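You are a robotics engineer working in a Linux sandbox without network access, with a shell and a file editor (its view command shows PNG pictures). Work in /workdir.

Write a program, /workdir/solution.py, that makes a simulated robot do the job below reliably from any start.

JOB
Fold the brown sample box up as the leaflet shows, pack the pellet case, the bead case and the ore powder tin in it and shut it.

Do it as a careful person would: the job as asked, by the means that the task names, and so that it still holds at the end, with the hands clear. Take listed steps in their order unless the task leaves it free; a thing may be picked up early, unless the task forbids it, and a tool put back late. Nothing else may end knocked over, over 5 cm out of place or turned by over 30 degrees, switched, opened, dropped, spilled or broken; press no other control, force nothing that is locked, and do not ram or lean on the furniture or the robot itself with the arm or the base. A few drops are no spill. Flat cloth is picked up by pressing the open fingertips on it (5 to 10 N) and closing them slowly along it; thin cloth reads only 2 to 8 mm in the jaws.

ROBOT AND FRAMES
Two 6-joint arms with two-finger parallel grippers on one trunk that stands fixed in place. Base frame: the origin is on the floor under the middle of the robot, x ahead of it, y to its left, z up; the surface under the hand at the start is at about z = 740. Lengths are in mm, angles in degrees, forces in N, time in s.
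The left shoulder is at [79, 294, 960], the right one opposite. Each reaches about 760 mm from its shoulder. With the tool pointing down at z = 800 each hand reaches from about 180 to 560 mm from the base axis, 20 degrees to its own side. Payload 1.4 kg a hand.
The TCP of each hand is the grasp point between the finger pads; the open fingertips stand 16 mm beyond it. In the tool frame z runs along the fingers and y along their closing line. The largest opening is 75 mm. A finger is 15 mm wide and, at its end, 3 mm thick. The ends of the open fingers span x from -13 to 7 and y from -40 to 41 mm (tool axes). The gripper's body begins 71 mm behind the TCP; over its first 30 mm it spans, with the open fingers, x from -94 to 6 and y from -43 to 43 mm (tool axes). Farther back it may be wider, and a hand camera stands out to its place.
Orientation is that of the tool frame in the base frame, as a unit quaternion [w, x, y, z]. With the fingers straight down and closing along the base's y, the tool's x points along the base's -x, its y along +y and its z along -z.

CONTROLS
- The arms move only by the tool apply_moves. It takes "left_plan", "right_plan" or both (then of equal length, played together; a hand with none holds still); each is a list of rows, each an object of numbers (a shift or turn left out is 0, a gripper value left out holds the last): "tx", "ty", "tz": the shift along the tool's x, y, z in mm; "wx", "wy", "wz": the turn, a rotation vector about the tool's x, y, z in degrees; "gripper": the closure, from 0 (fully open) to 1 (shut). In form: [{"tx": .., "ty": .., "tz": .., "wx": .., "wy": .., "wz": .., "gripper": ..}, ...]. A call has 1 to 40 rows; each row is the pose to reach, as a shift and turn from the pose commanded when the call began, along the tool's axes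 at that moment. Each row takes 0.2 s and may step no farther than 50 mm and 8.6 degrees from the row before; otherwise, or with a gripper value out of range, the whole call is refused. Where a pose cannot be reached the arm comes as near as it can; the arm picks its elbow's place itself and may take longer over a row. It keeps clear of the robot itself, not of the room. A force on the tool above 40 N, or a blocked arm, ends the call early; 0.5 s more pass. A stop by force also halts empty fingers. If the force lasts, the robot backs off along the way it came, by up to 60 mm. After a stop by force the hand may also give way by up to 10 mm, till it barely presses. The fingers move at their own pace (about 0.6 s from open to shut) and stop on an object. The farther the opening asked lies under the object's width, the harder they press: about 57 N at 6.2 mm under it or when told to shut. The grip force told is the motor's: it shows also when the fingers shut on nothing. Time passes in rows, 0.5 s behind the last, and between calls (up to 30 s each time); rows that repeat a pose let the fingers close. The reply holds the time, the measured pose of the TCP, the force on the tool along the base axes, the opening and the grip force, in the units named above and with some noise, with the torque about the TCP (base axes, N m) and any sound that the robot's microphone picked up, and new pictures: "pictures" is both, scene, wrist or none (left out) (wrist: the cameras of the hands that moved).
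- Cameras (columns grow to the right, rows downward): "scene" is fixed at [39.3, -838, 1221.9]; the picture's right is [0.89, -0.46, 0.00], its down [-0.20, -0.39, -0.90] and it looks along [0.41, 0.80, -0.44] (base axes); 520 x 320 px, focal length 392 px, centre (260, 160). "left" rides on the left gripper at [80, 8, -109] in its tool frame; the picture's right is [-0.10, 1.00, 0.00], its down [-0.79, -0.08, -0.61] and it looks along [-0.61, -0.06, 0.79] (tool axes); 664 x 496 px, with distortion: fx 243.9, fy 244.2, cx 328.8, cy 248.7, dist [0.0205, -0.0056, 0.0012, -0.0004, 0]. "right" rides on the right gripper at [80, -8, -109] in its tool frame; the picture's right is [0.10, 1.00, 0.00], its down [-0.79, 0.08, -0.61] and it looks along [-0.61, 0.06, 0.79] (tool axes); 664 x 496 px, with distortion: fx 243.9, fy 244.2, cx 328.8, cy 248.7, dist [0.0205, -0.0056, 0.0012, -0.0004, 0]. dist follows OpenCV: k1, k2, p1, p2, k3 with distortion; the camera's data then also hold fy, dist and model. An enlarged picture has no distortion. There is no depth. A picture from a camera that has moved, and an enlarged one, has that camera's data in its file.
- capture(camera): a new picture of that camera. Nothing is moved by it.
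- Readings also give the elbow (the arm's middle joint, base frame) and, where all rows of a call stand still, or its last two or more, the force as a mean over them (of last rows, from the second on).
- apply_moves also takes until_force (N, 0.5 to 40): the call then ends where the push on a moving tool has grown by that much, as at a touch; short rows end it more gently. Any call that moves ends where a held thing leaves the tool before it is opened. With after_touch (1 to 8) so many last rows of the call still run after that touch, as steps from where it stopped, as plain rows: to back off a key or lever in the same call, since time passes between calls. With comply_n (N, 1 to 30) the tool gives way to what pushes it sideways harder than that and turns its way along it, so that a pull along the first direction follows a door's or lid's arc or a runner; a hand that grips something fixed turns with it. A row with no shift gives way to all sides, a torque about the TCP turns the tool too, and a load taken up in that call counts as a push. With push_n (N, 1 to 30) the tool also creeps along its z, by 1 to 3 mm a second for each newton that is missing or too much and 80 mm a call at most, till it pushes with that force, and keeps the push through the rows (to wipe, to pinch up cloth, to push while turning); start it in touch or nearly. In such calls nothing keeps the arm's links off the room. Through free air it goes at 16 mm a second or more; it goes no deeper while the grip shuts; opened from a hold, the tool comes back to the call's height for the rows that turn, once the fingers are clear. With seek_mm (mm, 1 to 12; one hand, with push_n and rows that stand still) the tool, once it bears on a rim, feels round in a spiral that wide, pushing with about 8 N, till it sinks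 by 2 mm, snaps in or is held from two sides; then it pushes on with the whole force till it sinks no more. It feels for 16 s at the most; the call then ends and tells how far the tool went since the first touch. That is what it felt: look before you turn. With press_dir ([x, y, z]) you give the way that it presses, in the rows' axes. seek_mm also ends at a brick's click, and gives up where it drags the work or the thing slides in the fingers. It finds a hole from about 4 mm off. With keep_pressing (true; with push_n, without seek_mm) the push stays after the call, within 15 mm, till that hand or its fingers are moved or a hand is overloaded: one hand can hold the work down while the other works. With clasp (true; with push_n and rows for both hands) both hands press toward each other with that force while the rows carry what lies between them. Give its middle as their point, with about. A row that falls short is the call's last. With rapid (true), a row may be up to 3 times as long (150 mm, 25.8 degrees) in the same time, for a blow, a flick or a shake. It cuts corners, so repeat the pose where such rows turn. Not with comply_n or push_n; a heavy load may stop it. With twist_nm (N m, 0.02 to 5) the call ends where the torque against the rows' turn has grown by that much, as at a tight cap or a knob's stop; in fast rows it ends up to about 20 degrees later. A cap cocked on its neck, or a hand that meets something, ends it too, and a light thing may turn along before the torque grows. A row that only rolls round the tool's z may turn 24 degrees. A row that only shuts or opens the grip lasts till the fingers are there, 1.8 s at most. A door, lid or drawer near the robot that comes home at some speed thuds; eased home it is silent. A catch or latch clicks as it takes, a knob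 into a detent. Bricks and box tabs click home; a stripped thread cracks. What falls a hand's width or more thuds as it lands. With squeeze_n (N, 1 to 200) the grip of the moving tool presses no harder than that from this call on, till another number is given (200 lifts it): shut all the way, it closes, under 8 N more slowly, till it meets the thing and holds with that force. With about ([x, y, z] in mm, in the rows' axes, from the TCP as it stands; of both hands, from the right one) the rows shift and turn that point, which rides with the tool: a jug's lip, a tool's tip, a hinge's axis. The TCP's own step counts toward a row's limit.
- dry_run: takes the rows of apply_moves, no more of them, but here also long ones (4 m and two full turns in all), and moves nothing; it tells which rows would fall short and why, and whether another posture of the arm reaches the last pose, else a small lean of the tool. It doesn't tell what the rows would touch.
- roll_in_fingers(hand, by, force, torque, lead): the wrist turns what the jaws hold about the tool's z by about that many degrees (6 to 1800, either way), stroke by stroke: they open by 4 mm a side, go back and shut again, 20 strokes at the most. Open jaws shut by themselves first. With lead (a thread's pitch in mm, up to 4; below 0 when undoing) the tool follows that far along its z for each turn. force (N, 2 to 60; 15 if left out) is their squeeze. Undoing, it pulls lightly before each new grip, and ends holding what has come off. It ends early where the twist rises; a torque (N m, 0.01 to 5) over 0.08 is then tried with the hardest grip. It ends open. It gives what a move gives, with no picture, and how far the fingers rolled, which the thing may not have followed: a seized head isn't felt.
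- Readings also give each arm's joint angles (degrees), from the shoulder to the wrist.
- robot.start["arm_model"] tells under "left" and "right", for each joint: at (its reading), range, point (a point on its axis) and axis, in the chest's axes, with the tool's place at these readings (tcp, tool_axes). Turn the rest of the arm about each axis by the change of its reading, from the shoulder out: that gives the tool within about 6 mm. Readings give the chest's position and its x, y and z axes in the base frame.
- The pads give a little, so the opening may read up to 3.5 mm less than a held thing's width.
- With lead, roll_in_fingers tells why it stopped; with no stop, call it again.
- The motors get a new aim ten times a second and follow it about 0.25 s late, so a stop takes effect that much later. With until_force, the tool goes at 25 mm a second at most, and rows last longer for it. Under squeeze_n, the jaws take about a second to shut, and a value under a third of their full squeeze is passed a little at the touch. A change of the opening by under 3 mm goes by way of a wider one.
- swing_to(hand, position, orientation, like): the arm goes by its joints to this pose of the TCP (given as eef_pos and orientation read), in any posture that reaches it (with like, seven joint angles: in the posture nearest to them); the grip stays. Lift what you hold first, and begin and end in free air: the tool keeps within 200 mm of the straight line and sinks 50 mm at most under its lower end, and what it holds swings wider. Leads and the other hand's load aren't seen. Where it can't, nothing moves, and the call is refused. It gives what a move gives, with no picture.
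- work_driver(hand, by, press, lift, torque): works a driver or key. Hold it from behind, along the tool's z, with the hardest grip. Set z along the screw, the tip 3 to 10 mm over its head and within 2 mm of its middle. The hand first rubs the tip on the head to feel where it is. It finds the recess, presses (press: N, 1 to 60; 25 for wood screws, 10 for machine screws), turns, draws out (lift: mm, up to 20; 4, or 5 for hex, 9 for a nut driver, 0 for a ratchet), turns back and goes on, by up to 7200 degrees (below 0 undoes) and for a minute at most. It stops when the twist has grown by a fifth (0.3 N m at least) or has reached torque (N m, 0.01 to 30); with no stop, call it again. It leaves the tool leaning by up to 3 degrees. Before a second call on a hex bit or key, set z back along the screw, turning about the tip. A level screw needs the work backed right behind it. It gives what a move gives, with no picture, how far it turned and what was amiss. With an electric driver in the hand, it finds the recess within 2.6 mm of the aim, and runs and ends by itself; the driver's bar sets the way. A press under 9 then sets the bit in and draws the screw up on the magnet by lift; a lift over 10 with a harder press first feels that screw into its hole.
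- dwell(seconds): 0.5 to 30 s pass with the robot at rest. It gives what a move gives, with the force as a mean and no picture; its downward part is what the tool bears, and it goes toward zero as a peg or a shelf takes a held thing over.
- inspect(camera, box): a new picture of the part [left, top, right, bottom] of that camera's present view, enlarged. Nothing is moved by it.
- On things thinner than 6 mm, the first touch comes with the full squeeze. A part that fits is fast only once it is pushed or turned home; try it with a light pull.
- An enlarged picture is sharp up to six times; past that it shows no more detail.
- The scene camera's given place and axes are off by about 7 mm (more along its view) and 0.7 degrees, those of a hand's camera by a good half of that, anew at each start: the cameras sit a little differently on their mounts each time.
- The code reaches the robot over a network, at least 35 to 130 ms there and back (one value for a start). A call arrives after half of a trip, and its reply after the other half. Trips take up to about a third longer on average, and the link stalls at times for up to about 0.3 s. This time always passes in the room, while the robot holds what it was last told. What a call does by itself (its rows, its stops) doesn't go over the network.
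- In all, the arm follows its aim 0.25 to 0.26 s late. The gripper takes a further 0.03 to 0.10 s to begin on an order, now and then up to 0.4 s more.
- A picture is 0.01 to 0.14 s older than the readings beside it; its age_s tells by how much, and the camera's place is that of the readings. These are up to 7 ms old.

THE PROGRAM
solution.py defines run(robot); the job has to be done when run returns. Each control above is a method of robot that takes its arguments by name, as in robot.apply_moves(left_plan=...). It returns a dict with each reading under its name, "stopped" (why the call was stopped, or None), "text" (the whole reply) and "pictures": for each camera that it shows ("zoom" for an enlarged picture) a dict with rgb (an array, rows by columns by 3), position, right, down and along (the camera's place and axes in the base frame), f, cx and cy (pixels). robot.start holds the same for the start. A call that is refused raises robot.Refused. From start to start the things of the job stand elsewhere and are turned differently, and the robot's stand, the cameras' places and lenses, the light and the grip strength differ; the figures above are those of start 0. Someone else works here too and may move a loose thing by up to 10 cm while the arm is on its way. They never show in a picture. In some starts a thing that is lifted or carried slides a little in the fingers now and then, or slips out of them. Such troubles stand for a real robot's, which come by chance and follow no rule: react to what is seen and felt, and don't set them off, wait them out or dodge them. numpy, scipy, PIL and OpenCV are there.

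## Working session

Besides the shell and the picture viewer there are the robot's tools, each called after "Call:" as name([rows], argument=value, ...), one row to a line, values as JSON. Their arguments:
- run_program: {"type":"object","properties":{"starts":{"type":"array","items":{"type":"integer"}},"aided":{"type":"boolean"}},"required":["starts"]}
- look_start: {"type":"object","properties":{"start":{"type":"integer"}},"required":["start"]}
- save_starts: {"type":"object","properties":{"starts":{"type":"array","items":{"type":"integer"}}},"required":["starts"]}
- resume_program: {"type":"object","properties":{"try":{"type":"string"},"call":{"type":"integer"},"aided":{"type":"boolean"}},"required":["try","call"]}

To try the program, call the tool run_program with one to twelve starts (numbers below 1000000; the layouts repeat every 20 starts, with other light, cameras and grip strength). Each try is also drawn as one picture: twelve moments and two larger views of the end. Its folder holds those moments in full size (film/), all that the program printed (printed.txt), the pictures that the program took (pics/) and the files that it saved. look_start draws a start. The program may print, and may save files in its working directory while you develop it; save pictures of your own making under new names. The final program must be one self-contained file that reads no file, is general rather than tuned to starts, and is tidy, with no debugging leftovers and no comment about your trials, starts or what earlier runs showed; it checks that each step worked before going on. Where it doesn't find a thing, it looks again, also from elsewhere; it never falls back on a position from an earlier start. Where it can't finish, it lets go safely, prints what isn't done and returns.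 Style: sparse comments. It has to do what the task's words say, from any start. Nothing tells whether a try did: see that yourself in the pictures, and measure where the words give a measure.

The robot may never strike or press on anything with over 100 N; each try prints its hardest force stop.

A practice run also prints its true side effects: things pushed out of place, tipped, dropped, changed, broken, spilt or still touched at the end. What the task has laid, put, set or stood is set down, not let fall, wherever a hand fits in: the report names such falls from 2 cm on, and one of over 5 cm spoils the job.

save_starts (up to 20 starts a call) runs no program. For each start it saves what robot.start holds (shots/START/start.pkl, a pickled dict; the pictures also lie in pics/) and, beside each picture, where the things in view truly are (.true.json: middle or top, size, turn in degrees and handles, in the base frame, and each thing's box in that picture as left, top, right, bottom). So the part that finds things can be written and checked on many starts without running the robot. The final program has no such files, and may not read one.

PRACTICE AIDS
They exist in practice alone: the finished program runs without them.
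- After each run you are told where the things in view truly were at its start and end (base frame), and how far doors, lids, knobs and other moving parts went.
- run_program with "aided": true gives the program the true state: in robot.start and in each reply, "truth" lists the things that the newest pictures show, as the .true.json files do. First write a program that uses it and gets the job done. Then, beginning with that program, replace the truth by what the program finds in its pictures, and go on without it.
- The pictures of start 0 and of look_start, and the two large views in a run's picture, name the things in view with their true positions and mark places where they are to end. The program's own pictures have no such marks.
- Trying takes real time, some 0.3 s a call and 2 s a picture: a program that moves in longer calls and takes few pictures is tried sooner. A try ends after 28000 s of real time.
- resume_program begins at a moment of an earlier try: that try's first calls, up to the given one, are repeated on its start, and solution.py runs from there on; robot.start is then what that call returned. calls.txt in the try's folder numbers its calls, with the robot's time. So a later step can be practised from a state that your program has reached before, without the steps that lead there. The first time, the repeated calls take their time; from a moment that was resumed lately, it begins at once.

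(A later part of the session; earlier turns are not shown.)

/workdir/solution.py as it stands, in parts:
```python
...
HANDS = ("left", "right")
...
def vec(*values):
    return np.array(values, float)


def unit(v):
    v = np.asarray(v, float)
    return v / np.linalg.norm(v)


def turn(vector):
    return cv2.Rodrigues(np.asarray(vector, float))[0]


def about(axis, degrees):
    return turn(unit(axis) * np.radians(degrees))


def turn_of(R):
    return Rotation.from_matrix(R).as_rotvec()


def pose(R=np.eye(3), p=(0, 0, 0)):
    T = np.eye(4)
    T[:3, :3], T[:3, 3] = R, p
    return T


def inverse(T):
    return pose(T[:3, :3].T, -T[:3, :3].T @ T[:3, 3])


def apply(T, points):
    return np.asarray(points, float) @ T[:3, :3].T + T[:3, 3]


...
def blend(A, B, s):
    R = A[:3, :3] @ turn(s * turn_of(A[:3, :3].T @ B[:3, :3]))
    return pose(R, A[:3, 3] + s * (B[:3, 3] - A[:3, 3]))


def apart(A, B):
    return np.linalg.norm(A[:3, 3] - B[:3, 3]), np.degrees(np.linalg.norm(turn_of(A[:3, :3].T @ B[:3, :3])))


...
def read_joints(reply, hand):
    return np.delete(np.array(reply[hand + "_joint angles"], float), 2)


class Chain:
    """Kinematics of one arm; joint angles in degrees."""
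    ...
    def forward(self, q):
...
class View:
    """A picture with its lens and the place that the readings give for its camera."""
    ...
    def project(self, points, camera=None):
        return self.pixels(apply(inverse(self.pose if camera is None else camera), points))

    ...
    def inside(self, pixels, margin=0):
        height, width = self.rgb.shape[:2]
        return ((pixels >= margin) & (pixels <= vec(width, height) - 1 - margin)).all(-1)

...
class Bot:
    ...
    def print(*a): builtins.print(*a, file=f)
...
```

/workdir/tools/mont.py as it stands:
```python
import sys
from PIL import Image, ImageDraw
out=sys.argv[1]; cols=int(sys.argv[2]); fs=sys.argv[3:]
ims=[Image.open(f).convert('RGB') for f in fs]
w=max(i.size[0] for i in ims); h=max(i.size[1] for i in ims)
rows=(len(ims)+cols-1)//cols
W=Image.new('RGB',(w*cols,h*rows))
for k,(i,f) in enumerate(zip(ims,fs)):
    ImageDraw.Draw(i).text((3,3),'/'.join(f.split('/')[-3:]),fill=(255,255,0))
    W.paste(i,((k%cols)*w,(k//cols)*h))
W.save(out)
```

```bash
cd /workdir
cat > src/c_arm.py <<'E'


TABLE = 740.0
OPEN = 75.0
TIP = pose(p=(0, 0, 16))
MOUNT = {"left": pose(turn(np.radians((-28.45, -31.38, 91.78))), (80.0, 7.85, -109.3)),
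         "right": pose(turn(np.radians((-30.57, -27.73, 81.11))), (80.2, -7.85, -109.7))}
STIFFNESS = np.radians(vec(80, 80, 80, 10, 10, 10))  # N m per degree
FRICTION = vec(0.3, 0.9, 0.9, 0.8, 0.45, 0.5)  # degrees by which a joint trails its command
ERROR_SPREAD = np.array([
    (1.0, 1.0, 1.0, 2.5, 2.5, 2.5),  # joint zeros
    (2.5, 2.5, 5.0, 0.3, 0.3, 0.3),  # camera mount
    (3.0, 3.0, 3.0, 0.8, 0.8, 0.01),  # arm base
    (0.01, 0.08, 0.2, 0.4, 0.4, 0.01),  # sag per N m
    (0.1, 0.03, 0.03, 0.05, 0.1, 0.1),  # backlash
    (1.0, 1.0, 1.0, 1.0, 1.0, 0.5)])  # gain in percent
ERROR_MEAN = np.zeros((6, 6))
ERROR_MEAN[3] = (0, 0.08, 0.2, 0.4, 0.4, 0)
ERROR_MEAN[4] = (0.1, 0, 0, 0, 0.03, 0.05)


def nudge(x):
    return pose(turn(np.radians(x[3:6])), x[:3])


class Way:
    """A waypoint: the fingertips' pose, the opening, and the force that the fingertips are to exert."""

    def __init__(self, T, width=None, force=(0, 0, 0)):
        self.T, self.width, self.force = T, width, np.array(force, float)


class OutOfReach(Exception):
    pass


class Arm:
    """One arm: where its fingertips truly are, and what to command so that they get somewhere."""

    def __init__(self, start, hand):
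        self.hand = hand
        self.chain = Chain(start, hand)
        self.errors = ERROR_MEAN.copy()
        self.friction, self.droop, self.trails = FRICTION.copy(), np.zeros(6), []
        self.sent = self.wanted = self.chain.at.copy()
        self.heading = np.zeros(6)
        self.read(start)
        self.way = Way(self.tip(), self.width)

    def read(self, reply):
        self.q = read_joints(reply, self.hand)
        self.width = reply[self.hand + "_width"]
        self.grip_force = reply[self.hand + "_grasp_force"]

    def weight_torque(self, q):
        T, points, axes = self.chain.forward(q)
        centres = np.array([points[0], (points[1] + points[2]) / 2, (points[2] + points[3]) / 2,
                            (points[3] + points[4]) / 2, points[5], apply(T, (-44, 0, -90))])
        weights = 0.00981 * vec(0, 1.4, 1.0, 0.45, 0.35, 0.6)
        beyond = np.triu(np.ones((6, 6))) * weights
        levers = beyond @ centres - beyond.sum(1)[:, None] * points
        return axes[:, 1] * levers[:, 0] - axes[:, 0] * levers[:, 1]

    def bend(self, q, heading, errors):
        middle = vec(20, 40, 80, 50, 90, 0)
        return errors[0] + errors[3] * self.weight_torque(q) - errors[4] * heading + errors[5] * (q - middle) / 100

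    def stand(self, errors):
        shoulder = pose(p=self.chain.points[0])
        return shoulder @ nudge(errors[2]) @ inverse(shoulder)

    def tool(self, q, heading, errors):
        return self.stand(errors) @ self.chain.forward(q + self.bend(q, heading, errors))[0]

    def tip(self):
        return self.tool(self.q, self.heading, self.errors) @ TIP

    def mount(self, errors=None):
        return MOUNT[self.hand] @ nudge((self.errors if errors is None else errors)[1])

    def camera(self):
        return self.tool(self.q, self.heading, self.errors) @ self.mount()

    def joints_for(self, T, near):
        goal = inverse(self.stand(self.errors)) @ T @ inverse(TIP)
        links, miss = self.chain.solve(goal, near + self.errors[0])
        q = links - self.bend(links - self.errors[0], np.zeros(6), self.errors)
        return q, miss + np.abs(q - np.clip(q, *self.chain.limits.T)).sum()

    def push(self):
        """The force that the fingertips exert, from how far the joints lag behind their command."""
        T, points, axes = self.chain.forward(self.q)
        levers = np.cross(axes, (T @ TIP)[:3, 3] - points) / 1000
        lag = self.sent - self.q - self.droop
        return np.linalg.lstsq(levers / (STIFFNESS * self.friction)[:, None], lag / self.friction, rcond=None)[0]

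    def command(self, q, force):
        """Joint command that brings the motors to q against friction and the force."""
        self.heading = np.clip(self.heading + (q - self.wanted) / 0.15, -1, 1)
        self.wanted = q
        T, points, axes = self.chain.forward(q)
        torque = np.cross(axes, (T @ TIP)[:3, 3] - points) @ force / 1000
        low, high = self.chain.limits.T
        return np.clip(q + self.friction * self.heading + self.droop + torque / STIFFNESS, low + 0.5, high - 0.5)

    def learn_friction(self):
        self.trails.append((self.heading.copy(), self.sent - self.q))
        headings, lags = np.array(self.trails).transpose(1, 2, 0)
        for j in range(6):
            full = np.abs(headings[j]) > 0.99
            A = np.vstack([np.column_stack([headings[j][full], np.ones(full.sum())]), 1.5 * np.eye(2)])
            self.friction[j], self.droop[j] = np.linalg.lstsq(A, np.r_[lags[j][full], 1.5 * FRICTION[j], 0], rcond=None)[0]


class Body:
    """Both arms, moved by the true poses of their fingertips."""

    def __init__(self, robot):
        self.robot = robot
        self.arms = {hand: Arm(robot.start, hand) for hand in HANDS}
        self.heard = ""

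    def take(self, reply):
        for arm in self.arms.values():
            arm.read(reply)
        self.heard += reply["text"]
        return reply

    def play(self, rows, **options):
        """rows: for each hand a list of (joint angles, waypoint)."""
        count = max(map(len, rows.values()))
        rows = {hand: some + some[-1:] * (count - len(some)) for hand, some in rows.items()}
        for first in range(0, count, 40):
            plans = {}
            for hand, some in rows.items():
                arm = self.arms[hand]
                origin = inverse(arm.chain.forward(arm.sent)[0])
                plans[hand + "_plan"] = []
                for q, way in some[first:first + 40]:
                    arm.sent, arm.way = arm.command(q, way.force), way
                    step = origin @ arm.chain.forward(arm.sent)[0]
                    values = *step[:3, 3], *np.degrees(turn_of(step[:3, :3])), np.clip(1 - way.width / OPEN, 0, 1)
                    plans[hand + "_plan"].append(dict(zip(("tx", "ty", "tz", "wx", "wy", "wz", "gripper"), map(float, values))))
            reply = self.take(self.robot.apply_moves(**plans, **options))
            if reply["stopped"] or "as far as" in reply["text"]:
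                raise OutOfReach(reply["text"])
        return reply

    def move(self, speed=60, hold=0, **options):
        """Straight moves through the waypoints given as left= and right=, in step with each other."""
        paths = {hand: options.pop(hand) for hand in HANDS if hand in options}
        paths = {hand: path if isinstance(path, list) else [path] for hand, path in paths.items()}
        rows = {hand: [(self.arms[hand].wanted, self.arms[hand].way)] for hand in paths}
        for k in range(max(map(len, paths.values()))):
            legs = {hand: (rows[hand][-1][1], path[min(k, len(path) - 1)]) for hand, path in paths.items()}
            count = 1
            for a, b in legs.values():
                shift, angle = apart(a.T, b.T)
                count = max(count, shift / (0.2 * speed), angle / min(5, 0.1 * speed), np.linalg.norm(a.force - b.force) / 3)
            count = int(np.ceil(count))
            for hand, (a, b) in legs.items():
                width = a.width if b.width is None else b.width
                for s in np.arange(1, count + 1) / count:
                    way = Way(blend(a.T, b.T, s), a.width + s * (width - a.width), a.force + s * (b.force - a.force))
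                    q, miss = self.arms[hand].joints_for(way.T, rows[hand][-1][0])
                    if miss > 3:
                        raise OutOfReach(f"the {hand} hand cannot reach {way.T[:3, 3].round()} {q}")
                    rows[hand].append((q, way))
        return self.play({hand: some[1:] + some[-1:] * hold for hand, some in rows.items()}, **options)

    def swing(self, **goals):
        """Moves through free air, joint by joint, easing in and out."""
        rows = {}
        for hand, way in goals.items():
            arm = self.arms[hand]
            q, miss = min((arm.joints_for(way.T, np.r_[arm.wanted[:5], roll]) for roll in (-80, 0, 80)), key=lambda r: r[1])
            if miss > 3:
                raise OutOfReach(f"the {hand} hand cannot reach {way.T[:3, 3].round()} {q}")
            way = Way(way.T, arm.way.width if way.width is None else way.width)
            poses = [arm.chain.forward(arm.wanted + s * (q - arm.wanted))[0] for s in np.linspace(0, 1, 9)]
            shift, angle = 8 * np.max([apart(a, b) for a, b in zip(poses, poses[1:])], axis=0)
            count = int(max(shift / 21, angle / 4)) + 3
            eased = (1 - np.cos(np.pi * np.arange(1, count + 1) / count)) / 2
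            rows[hand] = [(arm.wanted + s * (q - arm.wanted), way) for s in eased]
        reply = self.play(rows)
        for hand in goals:
            self.arms[hand].learn_friction()
        return reply

    def look(self, camera):
        view = View(self.robot.capture(camera=camera)["pictures"][camera])
        if camera in HANDS:
            view.pose = self.arms[camera].camera()
        return view
E
cat > src/d_calib.py <<'E'


CARD = 2.9
# Half of the flat blank's outline in the box frame (origin under the floor's middle, y toward the front wall).
HALF_OUTLINE = np.array([
    (0, 199.2), (28, 199.2), (31, 202.1), (63, 202.1), (66, 199.2), (78.1, 199.2), (80.9, 148.6), (81, 143), (87, 143),
    (87.5, 145.2), (124.5, 145.2), (134.6, 125.2), (134.6, 85.5), (136.5, 85.5), (136.5, -85.5), (134.6, -85.5),
    (134.6, -125.2), (124.5, -145.2), (87.5, -145.2), (86, -149), (97.8, -156), (109.4, -170), (118.1, -185),
    (124, -197.5), (124, -284.8), (80, -302.3), (80, -309), (74.5, -309), (62.8, -353.5), (0, -353.5)])
OUTLINE = np.vstack([HALF_OUTLINE, HALF_OUTLINE[-2:0:-1] * (-1, 1)])
# One finger's outline as its hand camera sees it, in the tool frame with the jaws shut.
FINGER_OUTLINE = np.array([(6.81, 22.82, -51), (6.37, 6.99, -12.17), (6.08, 2.35, 15.19), (5.26, -0.04, 15.61),
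                           (-6.79, -0.44, 14.52), (-46.21, 1.57, -31)])


def along_edges(corners, spacing, margin=3.0):
    """Points along a closed polygon, with the direction of their edges."""
    points, directions = [], []
    for a, b in zip(corners, np.roll(corners, -1, axis=0)):
        length = np.linalg.norm(b - a)
        if length > 2 * margin + 2:
            for s in np.linspace(margin, length - margin, max(2, int(length / spacing))):
                points.append(a + s * unit(b - a))
                directions.append(unit(b - a))
    return np.array(points), np.array(directions)


def across(view, camera, points, directions, reach):
    """Colour profiles across projected edges: pixels, normals, offsets along the normals, colours."""
    pixels = view.project(points, camera)
    tangents = view.project(points + directions, camera) - pixels
    tangents /= np.linalg.norm(tangents, axis=1, keepdims=True) + 1e-9
    normals = np.column_stack([-tangents[:, 1], tangents[:, 0]])
    offsets = np.arange(-reach - 4, reach + 4.01, 0.25)
    image, colours = view.rgb.astype(np.float32), 0
    for side in (-1, 0, 1):
        at = (pixels[:, None] + normals[:, None] * offsets[:, None] + side * tangents[:, None]).astype(np.float32)
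        colours = colours + cv2.remap(image, at[..., 0], at[..., 1], cv2.INTER_LINEAR, borderMode=cv2.BORDER_REPLICATE) / 3
    return pixels, normals, offsets, colours


def is_card(rgb):
    r, g, b = np.moveaxis(np.asarray(rgb, float) + 3, -1, 0)
    return (r > 45) & (r > 1.08 * g) & (r < 1.7 * g) & (g > 1.12 * b) & (r > 1.4 * b) & (r / g < 1.15 * g / b)


def measure_mount(arm, view):
    """The hand camera's offset on its mount, from the open fingers' outline, with the root of its information."""
    points, directions = [], []
    for side in (-1, 1):
        corners = (FINGER_OUTLINE + (0, arm.width / 2, 0)) * (1, side, 1)
        for a, b, shares in zip(corners, corners[1:], (np.linspace(0.15, 0.92, 14), np.linspace(0.1, 0.9, 10), [0.5] * 3,
                                                       (0.3, 0.5, 0.7), np.linspace(0.1, 0.9, 10))):
            points += [a + s * (b - a) for s in shares]
            directions += [side * unit(b - a)] * len(shares)
    points, directions, x = np.array(points), np.array(directions), np.zeros(6)
    every = np.arange(len(points))
    for reach in (12, 6, 3, 2):
        pixels, normals, offsets, colours = across(view, MOUNT[arm.hand] @ nudge(x), points, directions, reach)
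        slope = ndimage.gaussian_filter1d(colours.mean(2), 3, axis=1, order=1)
        best = slope[:, 16:-16].argmax(1) + 16
        found, good = pixels + normals * offsets[best, None], slope[every, best] > 1.0

        def misfit(x):
            gaps = ((view.project(points, MOUNT[arm.hand] @ nudge(x)) - found) * normals).sum(1)
            return np.r_[gaps[good] / 0.3, x / ERROR_SPREAD[1]]
        x = least_squares(misfit, x, loss="soft_l1").x
    return x


def search_blank(views):
    """The flat blank's rough place, by matching its shape to the brown in the pictures."""
    cell = 6.0
    xs, ys = np.arange(-200, 1000, cell), np.arange(-1000, 600, cell)
    grid = np.stack(np.meshgrid(xs, ys, [TABLE], indexing="ij"), -1)[:, :, 0]
    evidence = np.zeros(grid.shape[:2], np.float32)
    for view in views:
        pixels = view.project(grid).astype(np.float32)
        colours = cv2.remap(cv2.GaussianBlur(view.rgb, (0, 0), 1), pixels[..., 0], pixels[..., 1], cv2.INTER_LINEAR)
        evidence += np.where(is_card(colours), 1, -1.0 * (colours.max(2) > 60))
    best = (-np.inf, None)
    for yaw in range(-60, 61, 3):
        shape = np.zeros((141, 141), np.uint8)
        cv2.fillPoly(shape, [np.round((OUTLINE @ about(Z, yaw)[:2, :2].T)[:, ::-1] / cell + 70).astype(np.int32)], 1)
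        kernel = 2 * shape.astype(np.float32) - cv2.dilate(shape, np.ones((11, 11), np.uint8))
        score = cv2.filter2D(evidence, -1, kernel, borderType=cv2.BORDER_CONSTANT) / shape.sum()
        i, j = np.unravel_index(score.argmax(), score.shape)
        if score[i, j] > best[0]:
            best = score[i, j], pose(about(Z, yaw), (xs[i], ys[j], TABLE))
    return best


def camera_over_blank(view, guess):
    """The camera's pose in the flat blank's frame, with its covariance, or None."""
    flat, directions = along_edges(OUTLINE, 4)
    directions = np.column_stack([directions, np.zeros(len(flat))])
    near = ((guess[:2, 3] - flat) * np.cross(Z, directions)[:, :2]).sum(1) > 0
    points = np.column_stack([flat, np.where(near, CARD / 2, CARD)])
    every, x = np.arange(len(points)), np.zeros(6)
    for reach in (30, 20, 12, 6, 3, 2):
        pixels, normals, offsets, colours = across(view, guess @ nudge(x), points, directions, reach)
        slope = ndimage.gaussian_filter1d(colours[..., 0] - colours[..., 1], 4, axis=1, order=1)
        inner, outer = np.roll(colours, -14, axis=1), np.roll(colours, 14, axis=1)
        slope *= is_card(inner) & (outer[..., 1] > 1.1 * outer[..., 0] + 2)
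        best = slope[:, 16:-16].argmax(1) + 16
        found, good = pixels + normals * offsets[best, None], (slope[every, best] > 1.0) & view.inside(pixels, 6)
        if good.sum() < 50:
            return None

        def misfit(x):
            gaps = ((view.project(points, guess @ nudge(x)) - found) * normals).sum(1)
            return np.r_[(gaps / np.where(near, 1.0, 0.35))[good], x / vec(20, 20, 20, 5, 5, 5) * max(1, reach / 2)]
        fit = least_squares(misfit, x, loss="soft_l1")
        x = fit.x
    if np.median(np.abs(fit.fun)) > 1:
        return None
    return guess @ nudge(x), 4 * np.linalg.inv(fit.jac.T @ fit.jac)


def on_table(x):
    return pose(about(Z, x[2]), (x[0], x[1], TABLE))


def table_place(T):
    return vec(T[0, 3], T[1, 3], np.degrees(np.arctan2(T[1, 0], T[0, 0])))


class Calibration:
    """Fits both arms' errors and the blank's places to all pictures of the flat blank."""

    def __init__(self, arms):
        self.arms, self.sights, self.mounts, self.places = arms, [], [], []

    def add(self, hand, view):
        arm = self.arms[hand]
        seen = camera_over_blank(view, inverse(on_table(self.places[-1])) @ arm.camera())
        if arm.width > 60:
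            self.mounts.append((hand, measure_mount(arm, view)))
        if seen:
            spread = seen[1] + np.diag(vec(0.25, 0.25, 0.25, 0.06, 0.06, 0.06) ** 2)
            self.sights.append((hand, arm.q, arm.heading, len(self.places) - 1, seen[0], np.linalg.inv(np.linalg.cholesky(spread))))
        return bool(seen)

    def solve(self):
        tips = vec((0, -OPEN / 2, 16), (0, OPEN / 2, 16))
        mounts = {hand: np.median([x for h, x in self.mounts if h == hand], axis=0) for hand, _ in self.mounts}

        def unpack(x):
            return dict(zip(HANDS, ERROR_MEAN + x[:72].reshape(2, 6, 6) * ERROR_SPREAD)), x[72:].reshape(-1, 3)

        def misfit(x):
            errors, places = unpack(x)
            parts = [x[:72], (places - self.places).ravel() / 100]
            for hand, q, heading, place, seen, weight in self.sights:
                arm = self.arms[hand]
                gap = inverse(on_table(places[place]) @ seen) @ arm.tool(q, heading, errors[hand]) @ arm.mount(errors[hand])
                parts.append(weight @ np.r_[gap[:3, 3], np.degrees(cv2.Rodrigues(gap[:3, :3])[0][:, 0])])
            for hand, seen in mounts.items():
                gap = apply(inverse(self.arms[hand].mount(errors[hand])), tips) - apply(inverse(MOUNT[hand] @ nudge(seen)), tips)
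                parts.append((gap / (0.3, 0.3, 0.8)).ravel())
            return np.concatenate(parts)

        known = [(self.arms[hand].errors - ERROR_MEAN) / ERROR_SPREAD for hand in HANDS]
        fit = least_squares(misfit, np.r_[np.ravel(known), np.ravel(self.places)], method="lm", ftol=1e-3)
        errors, places = unpack(fit.x)
        self.places = list(places)
        for hand in HANDS:
            self.arms[hand].errors = errors[hand]
        self.fit = fit.fun
        return on_table(places[-1])
E
cat > exp/dev.py <<'E'


import pickle, json, time, builtins, os, traceback
np.set_printoptions(precision=1, suppress=True, linewidth=220)
def log(*a):
    with open('out.txt', 'a') as f: builtins.print(*a, file=f)
SHORT = {'right side':'Rs','left side':'Ls','right front ear':'Rfe','left front ear':'Lfe','right back ear':'Rbe','left back ear':'Lbe','front wall':'fw','wall top':'top','inner wall':'iw','back wall':'bw','lid':'lid','right lid wing':'Rw','left lid wing':'Lw','lid flap':'flap'}
def truth(r):
    t = r.get('truth') or []
    t = t['things'] if isinstance(t, dict) else t
    return {x['name'].replace('brown sample box ', '').replace('brown sample ', ''): x for x in t}
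class Spy:
    def __init__(self, robot, n=0):
        self._r, self.n, self.start, self.Refused, self.truth, self.last = robot, n, robot.start, robot.Refused, truth(robot.start), robot.start
    def __getattr__(self, name):
        if name.startswith('_'): raise AttributeError(name)
        def call(**kw):
            r = getattr(self._r, name)(**kw)
            self.n += 1
            if 'time_s' in r:
                self.last = r
                other = [l for l in r['text'].split('\n') if not l.startswith(('left_', 'right_', 'chest', 'time_s')) and 'joints allow' not in l]
                if other or r['stopped']: log(f'   #{self.n} >>', r['stopped'], other)
            if r.get('pictures'):
                self.fresh = truth(r); self.truth.update(self.fresh)
            return r
        return call
def mark(job, name):
    spy = job.body.robot; job.body.robot = None
    with open(f'state_{spy.n}.pkl', 'wb') as f: f.write(dumps(job))
    job.body.robot = spy
    log(f'== mark {name}: call {spy.n}, t={spy.last.get("time_s")}')
def plain(o, memo):
    if isinstance(o, dict): return {k: plain(v, memo) for k, v in o.items()}
    if isinstance(o, (list, tuple)): return type(o)(plain(v, memo) for v in o)
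    if type(o).__name__ in globals() and hasattr(o, '__dict__'):
        if id(o) not in memo:
            memo[id(o)] = d = {'__c': type(o).__name__}
            d['d'] = plain(o.__dict__, memo)
        return memo[id(o)]
    return o
def rich(o, memo):
    if isinstance(o, dict) and '__c' in o:
        if id(o) not in memo:
            memo[id(o)] = x = object.__new__(globals()[o['__c']]); x.__dict__.update(rich(o['d'], memo))
        return memo[id(o)]
    if isinstance(o, dict): return {k: rich(v, memo) for k, v in o.items()}
    if isinstance(o, (list, tuple)): return type(o)(rich(v, memo) for v in o)
    return o
def dumps(o): return pickle.dumps(plain(o, {}))
def loads(path): return rich(pickle.load(open(path, 'rb')), {})
def resume(robot, run, n):
    import glob
    job = loads(glob.glob(f'/workdir/runs/{run}*/state_{n}.pkl')[0])
    job.body.robot = Spy(robot, n)
    return job
def show(job, h, tag=''):
    a = job.body.arms[h]; Bi = inverse(job.box); T = Bi @ a.tip(); W = Bi @ a.way.T
    log(f'#{job.body.robot.n}', tag, h[0], 'tip', T[:3, 3], 'err', T[:3, 3] - W[:3, 3], 'ang', round(apart(T, W)[1], 1), 'push', Bi[:3, :3] @ a.push(), 'w', a.width)
def angles(job, cam='scene', tag='', half=150, at=(0, 0, 30)):
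    spy = job.body.robot
    if cam == 'scene':
        c = job.scene.project(apply(job.box, at)); r = half * job.scene.f[0] / np.linalg.norm(job.box[:3, 3] - job.scene.pose[:3, 3])
        spy.inspect(camera='scene', box=[max(0, int(c[0] - r * 1.6)), max(0, int(c[1] - r)), min(520, int(c[0] + r * 1.6)), min(320, int(c[1] + r))])
    elif cam: spy.capture(camera=cam)
    t = spy.fresh; b = t.get('box', {})
    log(f'   #{spy.n}', tag, 't', spy.last.get('time_s'), 'box', b.get('centre'), b.get('yaw'), b.get('tilt'), ' '.join(f'{s}={t[k]["now"]:.0f}' for k, s in SHORT.items() if k in t and abs(t[k]['now']) > 0.5))
E
cat > src/e_job.py <<'E'


def aim(yaw=0.0, lean=0.0, toward=0.0):
    """Fingers down with the hand's body toward yaw, then leaning so that they point toward a heading."""
    return about(np.cross(-Z, about(Z, toward) @ X), lean) @ about(Z, yaw) @ np.diag([-1.0, 1.0, -1.0])


class Job:
    def __init__(self, robot):
        self.body = Body(robot)
        self.arms = self.body.arms
        self.calibration = Calibration(self.arms)
        self.scene = View(robot.start["pictures"]["scene"])
        self.box = None

    def at(self, point, R, width=None, force=(0, 0, 0)):
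        """A waypoint given in the box frame."""
        return Way(self.box @ pose(R, point), width, self.box[:3, :3] @ force)

    def find_blank(self):
        views = {name: View(picture) for name, picture in self.body.robot.start["pictures"].items()}
        score, self.box = search_blank(views.values())
        self.calibration.places.append(table_place(self.box))
        for hand in HANDS:
            log(score, self.calibration.add(hand, views[hand]))
        self.box = self.calibration.solve()

    def survey(self, stations):
        for goals in stations:
            self.body.swing(**goals)
            for hand in goals:
                log(self.calibration.add(hand, self.body.look(hand)))
        self.box = self.calibration.solve()
E
cat > exp/e3.py <<'E'
def run(robot):
    j = Job(Spy(robot)); t0 = time.process_time()
    j.find_blank(); log(table_place(j.box), time.process_time() - t0)
    at = j.at
    j.survey([dict(left=at((-20, 130, 110), aim(-50)), right=at((-20, -150, 120), aim(10))),
              dict(left=at((-20, 100, 70), aim(-110)), right=at((0, -220, 90), aim(80))),
              dict(left=at((0, 100, 90), aim(20)), right=at((0, -200, 60), aim(-70))),
              dict(left=at((0, 50, 40), aim(-60, 30, -60)), right=at((0, -170, 60), aim(30, 30, 30))),
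              dict(left=at((20, 90, 50), aim(-50, 25, 10)), right=at((-20, -120, 70), aim(20, 25, 100)))])
    np.set_printoptions(precision=2)
    log(table_place(j.box), time.process_time() - t0, j.body.robot.truth['box'])
    for h in HANDS: log(j.arms[h].errors, j.arms[h].friction, j.arms[h].droop); log(np.array([t[0] * t[1] for t in j.arms[h].trails])); show(j, h)
    log(np.sqrt((j.calibration.fit[75:].reshape(-1, 6) ** 2).mean(1)))
    for h in HANDS: log(np.median([x for hh, x in j.calibration.mounts if hh == h], 0), np.std([x for hh, x in j.calibration.mounts if hh == h], 0))
    mark(j, 'cal')
    np.set_printoptions(precision=1)
    b = j.body
    RL = aim(-60, 25, -70); RR = aim(90, 25, 0)
    b.swing(left=at((0, 50, 20), RL, 0), right=at((-146, -30, 20), RR, 0))
    b.move(left=[at((0, 50, 3), RL), at((0, 50, 3), RL, force=(0, 0, -18))], right=at((-146, -30, 5), RR), speed=30); show(j, 'left'); show(j, 'right')
    b.move(right=at((-146, -30, 0), RR, force=(0, 0, -1)), speed=15); show(j, 'right')
    b.move(right=at((-138, -30, 0), RR, force=(1, 0, -1)), speed=15); show(j, 'right')
    b.move(right=at((-138, -30, 0), RR, force=(4, 0, 0)), speed=15); show(j, 'right'); angles(j, half=90, at=(-80, 0, 30))
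    for a in (10, 20, 35, 50, 70, 90):
        c, s = np.cos(np.radians(a)), np.sin(np.radians(a))
        f = 4 if a < 40 else 1
        b.move(right=at((-84.4 - 53.5 * c, -30, 53.5 * s if a < 40 else 35), RR, force=(f, 0, 0)), speed=15); show(j, 'right', a); angles(j, half=90, at=(-80, 0, 30))
    b.move(right=at((-150, -30, 40), RR)); angles(j, half=90, at=(-80, 0, 30))
    for k in (3, 10, 30):
        b.robot.dwell(seconds=k); angles(j, half=90, at=(-80, 0, 30))
E
cat > tools/mk.sh <<'E'
#!/bin/bash
cd /workdir; cat src/*.py exp/dev.py exp/$1.py > solution.py; python3 -m py_compile solution.py; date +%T
E
cat > tools/out.sh <<'E'
#!/bin/bash
cd /workdir; d=$(ls -d runs/* | sort | tail -1); echo $d $(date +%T); cat $d/out.txt; n=$(ls $d/pics/*${1:-zoom}.png 2>/dev/null| wc -l); [ $n -gt 0 ] && python3 tools/mont.py pics/m.png ${2:-4} $(ls $d/pics/*${1:-zoom}.png | tail -${3:-16}); true
E
chmod +x tools/*.sh; tools/mk.sh e3
```

```text
00:30:46
```

Call:
run_program(starts=[0], aided=true)

```text
start 0: the program crashed; ended at 32 s after 16 calls; force stops 0; side effects: none; picture: runs/005_start0/film.png
truly, at the start (base frame, mm): brown sample box middle [387.0, -86.0, 741.0], turned -175.0 degrees; pellet case middle [370.0, 231.0, 749.0], turned 29.0 degrees; brown sample box inside top [387.0, -88.0, 743.0], turned -175.0 degrees; bead case middle [542.0, 243.0, 749.0], turned -145.0 degrees; ore powder tin middle [607.0, 152.0, 749.0], turned -128.0 degrees; brown sample box inner wall middle [371.0, 88.0, 741.0], turned to -0.0 degrees (shut 90.0, open 0.0); brown sample box right side middle [277.0, -96.0, 741.0], turned to -0.0 degrees (shut 90.0, open 0.0); brown sample box right front ear middle [266.0, 18.0, 741.0], turned to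 -0.0 degrees (shut 90.0, open 0.0); brown sample box wall top middle [374.0, 59.0, 741.0], turned to -0.0 degrees (shut 90.0, open 0.0); brown sample box front wall middle [376.0, 29.0, 741.0], turned to -0.0 degrees (shut 90.0, open 0.0); brown sample box right back ear middle [288.0, -211.0, 741.0], turned to 0.0 degrees (shut 90.0, open 0.0); brown sample box left front ear middle [486.0, 39.0, 741.0], turned to -0.0 degrees (shut 90.0, open 0.0); brown sample box back wall middle [398.0, -201.0, 741.0], turned to -0.0 degrees (shut 90.0, open 0.0); brown sample box left side middle [497.0, -76.0, 741.0], turned to -0.0 degrees (shut 90.0, open 0.0); brown sample box right lid wing middle [308.0, -324.0, 741.0], turned to 0.0 degrees (shut 90.0, open 0.0); brown sample box left back ear middle [508.0, -190.0, 741.0], turned to 0.0 degrees (shut 90.0, open 0.0)
truly, at the end (base frame, mm): brown sample box middle [387.0, -86.0, 741.0], turned -175.0 degrees; pellet case middle [370.0, 231.0, 749.0], turned 29.0 degrees; brown sample box inside top [387.0, -88.0, 743.0], turned -175.0 degrees; bead case middle [542.0, 243.0, 749.0], turned -145.0 degrees; ore powder tin middle [607.0, 152.0, 749.0], turned -128.0 degrees; brown sample box front wall middle [376.0, 29.0, 741.0], turned to -0.0 degrees (shut 90.0, open 0.0); brown sample box right back ear middle [288.0, -211.0, 741.0], turned to 0.0 degrees (shut 90.0, open 0.0); brown sample box back wall middle [398.0, -201.0, 741.0], turned to -0.0 degrees (shut 90.0, open 0.0); brown sample box wall top middle [374.0, 59.0, 741.0], turned to -0.0 degrees (shut 90.0, open 0.0); brown sample box right side middle [277.0, -96.0, 741.0], turned to -0.0 degrees (shut 90.0, open 0.0); brown sample box inner wall middle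 [371.0, 88.0, 741.0], turned to -0.0 degrees (shut 90.0, open 0.0); brown sample box right front ear middle [266.0, 18.0, 741.0], turned to -0.0 degrees (shut 90.0, open 0.0); brown sample box left side middle [497.0, -76.0, 741.0], turned to -0.0 degrees (shut 90.0, open 0.0); brown sample box left front ear middle [486.0, 39.0, 741.0], turned to -0.0 degrees (shut 90.0, open 0.0); brown sample box right lid wing middle [308.0, -324.0, 741.0], turned to 0.0 degrees (shut 90.0, open 0.0); brown sample box lid middle [408.0, -311.0, 741.0], turned to 0.0 degrees (shut 90.0, open 0.0)
truly, parts that move: brown sample box inner wall turns from 90 (shut) to 0 (open) degrees: -0 at the start, -0 to -0 on the way, -0 at the end; brown sample box right side turns from 90 (shut) to 0 (open) degrees: -0 at the start, -0 to -0 on the way, -0 at the end; brown sample box right front ear turns from 90 (shut) to 0 (open) degrees: -0 at the start, -0 to -0 on the way, -0 at the end; brown sample box wall top turns from 90 (shut) to 0 (open) degrees: -0 at the start, -0 to -0 on the way, -0 at the end; brown sample box front wall turns from 90 (shut) to 0 (open) degrees: -0 at the start, -0 to -0 on the way, -0 at the end; brown sample box right back ear turns from 90 (shut) to 0 (open) degrees: 0 at the start, 0 to 0 on the way, 0 at the end; brown sample box left front ear turns from 90 (shut) to 0 (open) degrees: -0 at the start, -0 to -0 on the way, -0 at the end; brown sample box back wall turns from 90 (shut) to 0 (open) degrees: -0 at the start, -0 to -0 on the way, -0 at the end
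Traceback (most recent call last):
  File "solution.py", line 627, in run
    b.swing(left=at((0, 50, 20), RL, 0), right=at((-146, -30, 20), RR, 0))
    ~~~~~~~^^^^^^^^^^^^^^^^^^^^^^^^^^^^^^^^^^^^^^^^^^^^^^^^^^^^^^^^^^^^^^^
  File "solution.py", line 329, in swing
    reply = self.play(rows)
  File "solution.py", line 290, in play
    raise OutOfReach(reply["text"])
<run_path>.OutOfReach: time_s: 32.1
left_eef_pos: [382.3, -29.2, 774.1]
left_orientation: [0.166, 0.466, 0.861, -0.119]
left_ft_force: [-1.3, -0.6, -0.2]
left_moment: [0.03, -0.01, 0.08]
left_width: 0.0
left_grasp_force: 44.3
left_joint angles: [43.8, 43.1, 0.0, 94.5, 20.2, 82.0, -11.5]
left_elbow: [203.8, 161.0, 1153.1]
right_eef_pos: [326.4, -163.4, 788.4]
right_orientation: [0.013, -0.442, 0.894, 0.069]
right_ft_force: [2.3, 0.4, -1.3]
right_moment: [0.01, 0.08, -0.02]
right_width: 0.0
right_grasp_force: 43.8
right_joint angles: [26.4, 27.3, 0.0, 117.0, 34.3, 82.1, -26.1]
right_elbow: [186.0, -237.1, 1195.0]
right hand out of reach, approached as far as the arm can: row 11 (row 11: the arm would meet the other arm; short by 9.0 mm and 4.0 degrees)
left joints allow a turn about the tool's z of: [0.0, -130.0]
right joints allow a turn about the tool's z of: [150.0, 0.0]
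chest position: [-0.0, -0.2, 959.9]
chest axes: [[1.0, 0.0, 0.0], [0.0, 1.0, 0.0], [0.0, 0.0, 1.0]]
```

```bash
/workdir/tools/out.sh
```

```text
runs/005_start0 00:32:55
3.0778189518263632 True
3.0778189518263632 True
[390.5 -87.3   4.5] 0.5987695829999999
True
True
True
True
True
True
True
True
True
True
[390.77 -87.74   5.08] 2.944929096 {'name': 'brown sample box', 'centre': [387.0, -86.0, 741.0], 'size': [168.0, 178.0, 3.0], 'yaw': -175.0, 'tilt': 0, 'foot_top_z': [740.0, 743.0]}
[[-0.36 -0.1  -0.22 -1.9  -1.89  2.15]
 [ 2.46 -1.97 -3.64  0.06 -0.12 -0.28]
 [-0.33  1.   -0.02  0.38 -0.95  0.  ]
 [-0.    0.05  0.17  0.44  0.46 -0.  ]
 [ 0.18  0.01  0.    0.02  0.07  0.09]
 [-0.17 -0.3  -0.35 -0.12 -0.43 -0.05]] [0.29 0.8  0.49 0.45 0.35 0.47] [-0.   -0.14 -0.11  0.05 -0.05 -0.  ]
[[ 0.29  0.52  0.26  0.3   0.05  0.48]
 [ 0.25  0.7  -0.09 -0.02 -0.13  0.5 ]
 [ 0.28  0.53  0.74  0.35 -0.02  0.55]
 [ 0.22  0.98  0.26  0.45  0.34  0.42]
 [ 0.37  0.59  0.45  0.31  0.72  0.37]]
#15  l tip [19.45 94.12 47.25] err [-1.22  3.86 -2.75] ang 0.9 push [-0.25  0.04  1.75] w 74.9
[[-0.74  0.1  -0.41 -1.1  -1.63 -0.23]
 [ 2.17 -2.25 -0.68  0.03 -0.05 -0.24]
 [ 0.33 -1.   -0.98 -0.12 -1.12 -0.  ]
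 [-0.    0.07  0.16  0.62  0.44  0.  ]
 [ 0.14  0.02  0.    0.04  0.07  0.07]
 [ 0.1  -0.02 -0.14  0.04 -0.2   0.07]] [0.29 0.8  0.62 0.63 0.25 0.45] [ 0.01 -0.04 -0.08  0.11 -0.23  0.04]
[[ 0.17  0.72  0.34  0.42 -0.05  0.36]
 [ 0.34  0.65  0.23  0.37 -0.27  0.61]
 [ 0.29  0.55  0.34  0.08 -0.1   0.59]
 [ 0.28  0.98  0.65  0.9   0.35  0.19]
 [ 0.33  0.87  0.85  0.68  0.63  0.38]]
#15  r tip [ -19.86 -124.41   73.17] err [ 1.48 -5.07  3.17] ang 1.0 push [-0.47  0.63 -0.51] w 74.9
[0.28 0.31 0.47 0.85 0.26 0.55 0.14 0.45 0.15 0.18 0.23 0.45 0.15 0.49]
[ 1.87 -1.76 -3.51  0.14  0.11 -0.33] [0.13 0.05 0.03 0.03 0.05 0.02]
[ 1.89 -2.   -0.98  0.18  0.11 -0.48] [0.32 0.06 0.07 0.03 0.12 0.03]
== mark cal: call 15, t=27.9
   #16 >> None ['right hand out of reach, approached as far as the arm can: row 11 (row 11: the arm would meet the other arm; short by 9.0 mm and 4.0 degrees)']
```

```bash
cd /workdir; cat > exp/e4.py <<'E'
def run(robot):
    j = resume(robot, '005', 15); b = j.body
    np.set_printoptions(precision=2)
    b.swing(left=j.at((0, 200, 120), aim(-30, 10, -30)), right=j.at((0, -150, 120), aim(20, 10, 20)))
    def raw(dqs, tag):
        plans = {}
        for h, a in j.arms.items():
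            o = inverse(a.chain.forward(a.sent)[0]); plans[h + '_plan'] = []
            for dq in dqs:
                a.sent = a.sent + dq; st = o @ a.chain.forward(a.sent)[0]
                plans[h + '_plan'].append(dict(zip(("tx", "ty", "tz", "wx", "wy", "wz"), map(float, (*st[:3, 3], *np.degrees(turn_of(st[:3, :3])))))))
        b.take(b.robot.apply_moves(**plans))
        log(tag, *[a.sent - a.q for a in j.arms.values()])
    d = vec(1, 1, -1, 1, 1, 1)
    for sg in (1, -1):
        raw([sg * d * 1.0] * 5, 'fast'); raw([0 * d], 'hold'); raw([0 * d] * 10, 'hold')
        raw([sg * d * 0.3] * 5, 'slow'); raw([sg * d * 0.1] * 5, 'vslo'); raw([sg * d * 0.3], 'step')
        for k in range(8): raw([-sg * d * 0.3], 'back')
        raw([-sg * d * 2] * 3, 'vfas'); raw([0 * d] * 20, 'hold')
    for k in range(3):
        raw([d * (-1) ** k] * 3, 'move')
        amp = [0, 1.5, -1.3, 1.1, -0.9, 0.7, -0.5, 0.3, 0]
        raw([d * FRICTION * (y - x) * 1.5 for x, y in zip(amp, amp[1:])], 'dith')
E
tools/mk.sh e4
```

```text
00:33:09
```

Call:
resume_program(try="005_start0", call=15)

```text
start 0: the program ran to its end; ended at 83 s after 39 calls; force stops 0; side effects: none; picture: runs/006_start0/film.png
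truly, at the start (base frame, mm): brown sample box middle [387.0, -86.0, 741.0], turned -175.0 degrees; pellet case middle [370.0, 231.0, 749.0], turned 29.0 degrees; brown sample box inside top [387.0, -88.0, 743.0], turned -175.0 degrees; bead case middle [542.0, 243.0, 749.0], turned -145.0 degrees; ore powder tin middle [607.0, 152.0, 749.0], turned -128.0 degrees; brown sample box inner wall middle [371.0, 88.0, 741.0], turned to -0.0 degrees (shut 90.0, open 0.0); brown sample box right side middle [277.0, -96.0, 741.0], turned to -0.0 degrees (shut 90.0, open 0.0); brown sample box right front ear middle [266.0, 18.0, 741.0], turned to -0.0 degrees (shut 90.0, open 0.0); brown sample box wall top middle [374.0, 59.0, 741.0], turned to -0.0 degrees (shut 90.0, open 0.0); brown sample box front wall middle [376.0, 29.0, 741.0], turned to -0.0 degrees (shut 90.0, open 0.0); brown sample box right back ear middle [288.0, -211.0, 741.0], turned to 0.0 degrees (shut 90.0, open 0.0); brown sample box left front ear middle [486.0, 39.0, 741.0], turned to -0.0 degrees (shut 90.0, open 0.0); brown sample box back wall middle [398.0, -201.0, 741.0], turned to -0.0 degrees (shut 90.0, open 0.0); brown sample box left side middle [497.0, -76.0, 741.0], turned to -0.0 degrees (shut 90.0, open 0.0); brown sample box right lid wing middle [308.0, -324.0, 741.0], turned to 0.0 degrees (shut 90.0, open 0.0); brown sample box left back ear middle [508.0, -190.0, 741.0], turned to 0.0 degrees (shut 90.0, open 0.0)
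truly, at the end (base frame, mm): brown sample box middle [387.0, -86.0, 741.0], turned -175.0 degrees; pellet case middle [370.0, 231.0, 749.0], turned 29.0 degrees; brown sample box inside top [387.0, -88.0, 743.0], turned -175.0 degrees; bead case middle [542.0, 243.0, 749.0], turned -145.0 degrees; ore powder tin middle [607.0, 152.0, 749.0], turned -128.0 degrees; brown sample box back wall middle [398.0, -201.0, 741.0], turned to -0.0 degrees (shut 90.0, open 0.0); brown sample box inner wall middle [371.0, 88.0, 741.0], turned to -0.0 degrees (shut 90.0, open 0.0); brown sample box wall top middle [374.0, 59.0, 741.0], turned to -0.0 degrees (shut 90.0, open 0.0); brown sample box front wall middle [376.0, 29.0, 741.0], turned to -0.0 degrees (shut 90.0, open 0.0); brown sample box lid middle [408.0, -311.0, 741.0], turned to 0.0 degrees (shut 90.0, open 0.0); brown sample box right back ear middle [288.0, -211.0, 741.0], turned to 0.0 degrees (shut 90.0, open 0.0); brown sample box left back ear middle [508.0, -190.0, 741.0], turned to 0.0 degrees (shut 90.0, open 0.0); brown sample box right front ear middle [266.0, 18.0, 741.0], turned to -0.0 degrees (shut 90.0, open 0.0); brown sample box right lid wing middle [308.0, -324.0, 741.0], turned to 0.0 degrees (shut 90.0, open 0.0); brown sample box left lid wing middle [508.0, -305.0, 741.0], turned to 0.0 degrees (shut 90.0, open 0.0); brown sample box left front ear middle [486.0, 39.0, 741.0], turned to -0.0 degrees (shut 90.0, open 0.0)
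truly, parts that move: brown sample box inner wall turns from 90 (shut) to 0 (open) degrees: -0 at the start, -0 to -0 on the way, -0 at the end; brown sample box right side turns from 90 (shut) to 0 (open) degrees: -0 at the start, -0 to -0 on the way, -0 at the end; brown sample box right front ear turns from 90 (shut) to 0 (open) degrees: -0 at the start, -0 to -0 on the way, -0 at the end; brown sample box wall top turns from 90 (shut) to 0 (open) degrees: -0 at the start, -0 to -0 on the way, -0 at the end; brown sample box front wall turns from 90 (shut) to 0 (open) degrees: -0 at the start, -0 to -0 on the way, -0 at the end; brown sample box right back ear turns from 90 (shut) to 0 (open) degrees: 0 at the start, 0 to 0 on the way, 0 at the end; brown sample box left front ear turns from 90 (shut) to 0 (open) degrees: -0 at the start, -0 to -0 on the way, -0 at the end; brown sample box back wall turns from 90 (shut) to 0 (open) degrees: -0 at the start, -0 to -0 on the way, -0 at the end
```

```bash
/workdir/tools/out.sh; head -20 /workdir/runs/006*/calls.txt | tail -8
```

```text
runs/006_start0 00:35:20
fast [ 0.26  0.87 -0.76  0.62  0.31  0.62] [ 0.24  0.57 -0.41  0.4   0.57  0.6 ]
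hold [ 0.36  0.87 -0.76  0.42  0.41  0.42] [ 0.24  0.57 -0.41  0.4   0.57  0.6 ]
hold [ 0.26  0.87 -0.66  0.42  0.41  0.52] [ 0.24  0.57 -0.41  0.4   0.57  0.6 ]
slow [ 0.26  0.77 -0.66  0.22  0.41  0.52] [ 0.24  0.87 -0.81  0.6   0.57  0.4 ]
vslo [ 0.36  0.67 -0.76  0.42  0.51  0.62] [ 0.24  0.77 -0.81  0.6   0.57  0.2 ]
step [ 0.36  0.87 -0.76  0.52  0.61  0.52] [ 0.24  0.87 -0.91  0.6   0.67  0.4 ]
back [ 0.16  0.37 -0.36  0.22  0.11 -0.08] [-0.06  0.57 -0.51  0.3   0.37  0.1 ]
back [-0.04  0.07 -0.06 -0.08 -0.19 -0.28] [-0.16  0.27 -0.21  0.1   0.17  0.  ]
back [-0.14 -0.23  0.24 -0.38 -0.19 -0.08] [-0.26 -0.03 -0.01 -0.2  -0.03 -0.2 ]
back [-0.24 -0.53  0.44 -0.28 -0.39 -0.48] [-0.26 -0.33  0.29 -0.3  -0.33 -0.3 ]
back [-0.34 -0.73  0.54 -0.48 -0.59 -0.68] [-0.16 -0.63  0.29 -0.3  -0.33 -0.5 ]
back [-0.24 -0.83  0.44 -0.38 -0.39 -0.28] [-0.26 -0.83  0.59 -0.6  -0.63 -0.6 ]
back [-0.34 -1.03  0.64 -0.58 -0.59 -0.48] [-0.26 -0.93  0.59 -0.6  -0.63 -0.5 ]
back [-0.24 -0.93  0.64 -0.58 -0.49 -0.58] [-0.36 -0.63  0.09 -0.2  -0.53 -0.7 ]
vfas [-0.44 -0.73  0.44 -0.48 -0.69 -0.58] [-0.26 -0.93  0.79 -0.8  -0.53 -0.3 ]
hold [-0.44 -0.73  0.34 -0.48 -0.79 -0.58] [-0.16 -0.93  0.69 -0.8  -0.53 -0.3 ]
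fast [-0.14 -0.83  0.34 -0.48 -0.39 -0.38] [-0.36 -1.13  0.89 -0.9  -0.63 -0.4 ]
hold [-0.14 -0.83  0.34 -0.48 -0.39 -0.28] [-0.36 -1.13  0.89 -0.9  -0.63 -0.4 ]
hold [-0.14 -0.83  0.34 -0.48 -0.39 -0.28] [-0.36 -1.13  0.89 -0.9  -0.63 -0.4 ]
slow [-0.44 -0.93  0.54 -0.68 -0.69 -0.48] [-0.26 -0.83  0.49 -0.6  -0.53 -0.3 ]
vslo [-0.44 -1.03  0.44 -0.58 -0.79 -0.48] [-0.36 -0.73  0.49 -0.5  -0.73 -0.4 ]
step [-0.24 -0.83  0.34 -0.28 -0.49 -0.28] [-0.16 -0.83  0.69 -0.8  -0.43 -0.1 ]
back [ 0.06 -0.53  0.14  0.02 -0.09  0.02] [ 0.04 -0.53  0.29 -0.3  -0.23  0.2 ]
back [ 0.26 -0.23 -0.16  0.32  0.21  0.32] [ 0.14 -0.33 -0.01 -0.2   0.07  0.4 ]
back [ 0.36  0.07 -0.46  0.62  0.41  0.52] [ 0.44 -0.03 -0.31  0.1   0.37  0.6 ]
back [ 0.26  0.37 -0.66  0.52  0.21  0.22] [ 0.24  0.27 -0.51 -0.    0.27  0.3 ]
back [ 0.26  0.37 -0.56  0.52  0.21  0.52] [ 0.34  0.57 -0.71  0.3   0.47  0.5 ]
back [ 0.36  0.67 -0.76  0.72  0.51  0.62] [ 0.24  0.77 -0.71  0.3   0.37  0.4 ]
back [ 0.26  0.47 -0.46  0.42  0.31  0.42] [ 0.14  0.57 -0.41 -0.    0.27  0.2 ]
back [ 0.36  0.57 -0.56  0.32  0.31  0.42] [ 0.34  0.67 -0.71  0.3   0.47  0.4 ]
vfas [ 0.36  0.87 -0.86  0.42  0.51  0.42] [ 0.14  0.47 -0.31  0.2   0.47  0.3 ]
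hold [ 0.36  0.77 -0.86  0.42  0.51  0.42] [ 0.14  0.47 -0.31  0.2   0.47  0.4 ]
move [ 0.46  0.97 -1.06  0.72  0.51  0.82] [ 0.14  0.87 -0.71  0.5   0.47  0.4 ]
dith [ 0.16 -0.13 -0.16 -0.08  0.01  0.02] [-0.06 -0.13 -0.01 -0.2  -0.13  0.  ]
move [-0.24 -0.73  0.34 -0.28 -0.39 -0.28] [-0.26 -1.13  0.89 -0.8  -0.43 -0.2 ]
dith [-0.04 -0.23  0.04 -0.08  0.11  0.12] [ 0.04 -0.03 -0.21  0.1  -0.03  0.1 ]
move [ 0.26  0.67 -0.46  0.32  0.41  0.32] [ 0.14  0.77 -0.71  0.5   0.37  0.5 ]
dith [-0.04 -0.03 -0.06 -0.08  0.01 -0.18] [ 0.04 -0.33  0.19 -0.2  -0.03  0.1 ]
13 27.9 s apply_moves
14 28.0 s capture
15 28.2 s capture
16 30.8 s apply_moves
17 32.4 s apply_moves
18 33.2 s apply_moves
19 35.8 s apply_moves
20 37.3 s apply_moves
```

```bash
cd /workdir; python3 - <<'E'
import re
s=open('src/c_arm.py').read()
s=s.replace("vec(0.3, 0.9, 0.9, 0.8, 0.45, 0.5)","vec(0.28, 0.8, 0.6, 0.5, 0.5, 0.45)")
s=s.replace("        self.friction, self.droop, self.trails = FRICTION.copy(), np.zeros(6), []\n","")
s=s[:s.index("    def learn_friction")]+"\n"+s[s.index("class Body"):]
s=s.replace(" - self.droop","").replace(" + self.droop","").replace("self.friction","FRICTION")
s=s.replace("""        reply = self.play(rows)
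        for hand in goals:
            self.arms[hand].learn_friction()
        return reply
""","        return self.play(rows)\n")
s=s.replace('raise OutOfReach(reply["text"])','raise OutOfReach("an arm was held up")')
open('src/c_arm.py','w').write(s)
E
cat > exp/e5.py <<'E'
def run(robot):
    j = resume(robot, '005', 15); b = j.body; at = j.at
    RL = aim(-10, 25, -70); RR = aim(-60, 30, 20)
    b.swing(left=at((0, 50, 20), RL, 0), right=at((-148, -30, 20), RR, 0))
    b.move(left=[at((0, 50, 3), RL), at((0, 50, 3), RL, force=(0, 0, -18))], right=at((-148, -30, 8), RR), speed=30); show(j, 'left'); show(j, 'right')
    b.move(right=at((-148, -30, 1), RR, force=(0, 0, -1)), speed=15); show(j, 'right')
    b.move(right=at((-141, -30, 1), RR, force=(1, 0, -1)), speed=15); show(j, 'right')
    b.move(right=at((-141, -30, 1), RR, force=(4, 0, 0)), speed=15); show(j, 'right'); angles(j, half=90, at=(-80, 0, 30))
    for a in (10, 20, 35, 50, 70, 90):
        c, s = np.cos(np.radians(a)), np.sin(np.radians(a))
        f = 4 if a < 40 else 1
        b.move(right=at((-87.4 - 53.5 * c, -30, 53.5 * s if a < 40 else 35), RR, force=(f, 0, 0)), speed=15); show(j, 'right', a); angles(j, half=90, at=(-80, 0, 30))
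    b.move(right=at((-150, -30, 50), RR)); angles(j, half=90, at=(-80, 0, 30))
    for k in (3, 10, 30):
        b.robot.dwell(seconds=k); angles(j, half=90, at=(-80, 0, 30))
    mark(j, 'end')
E
tools/mk.sh e5
```

```text
00:35:37
```

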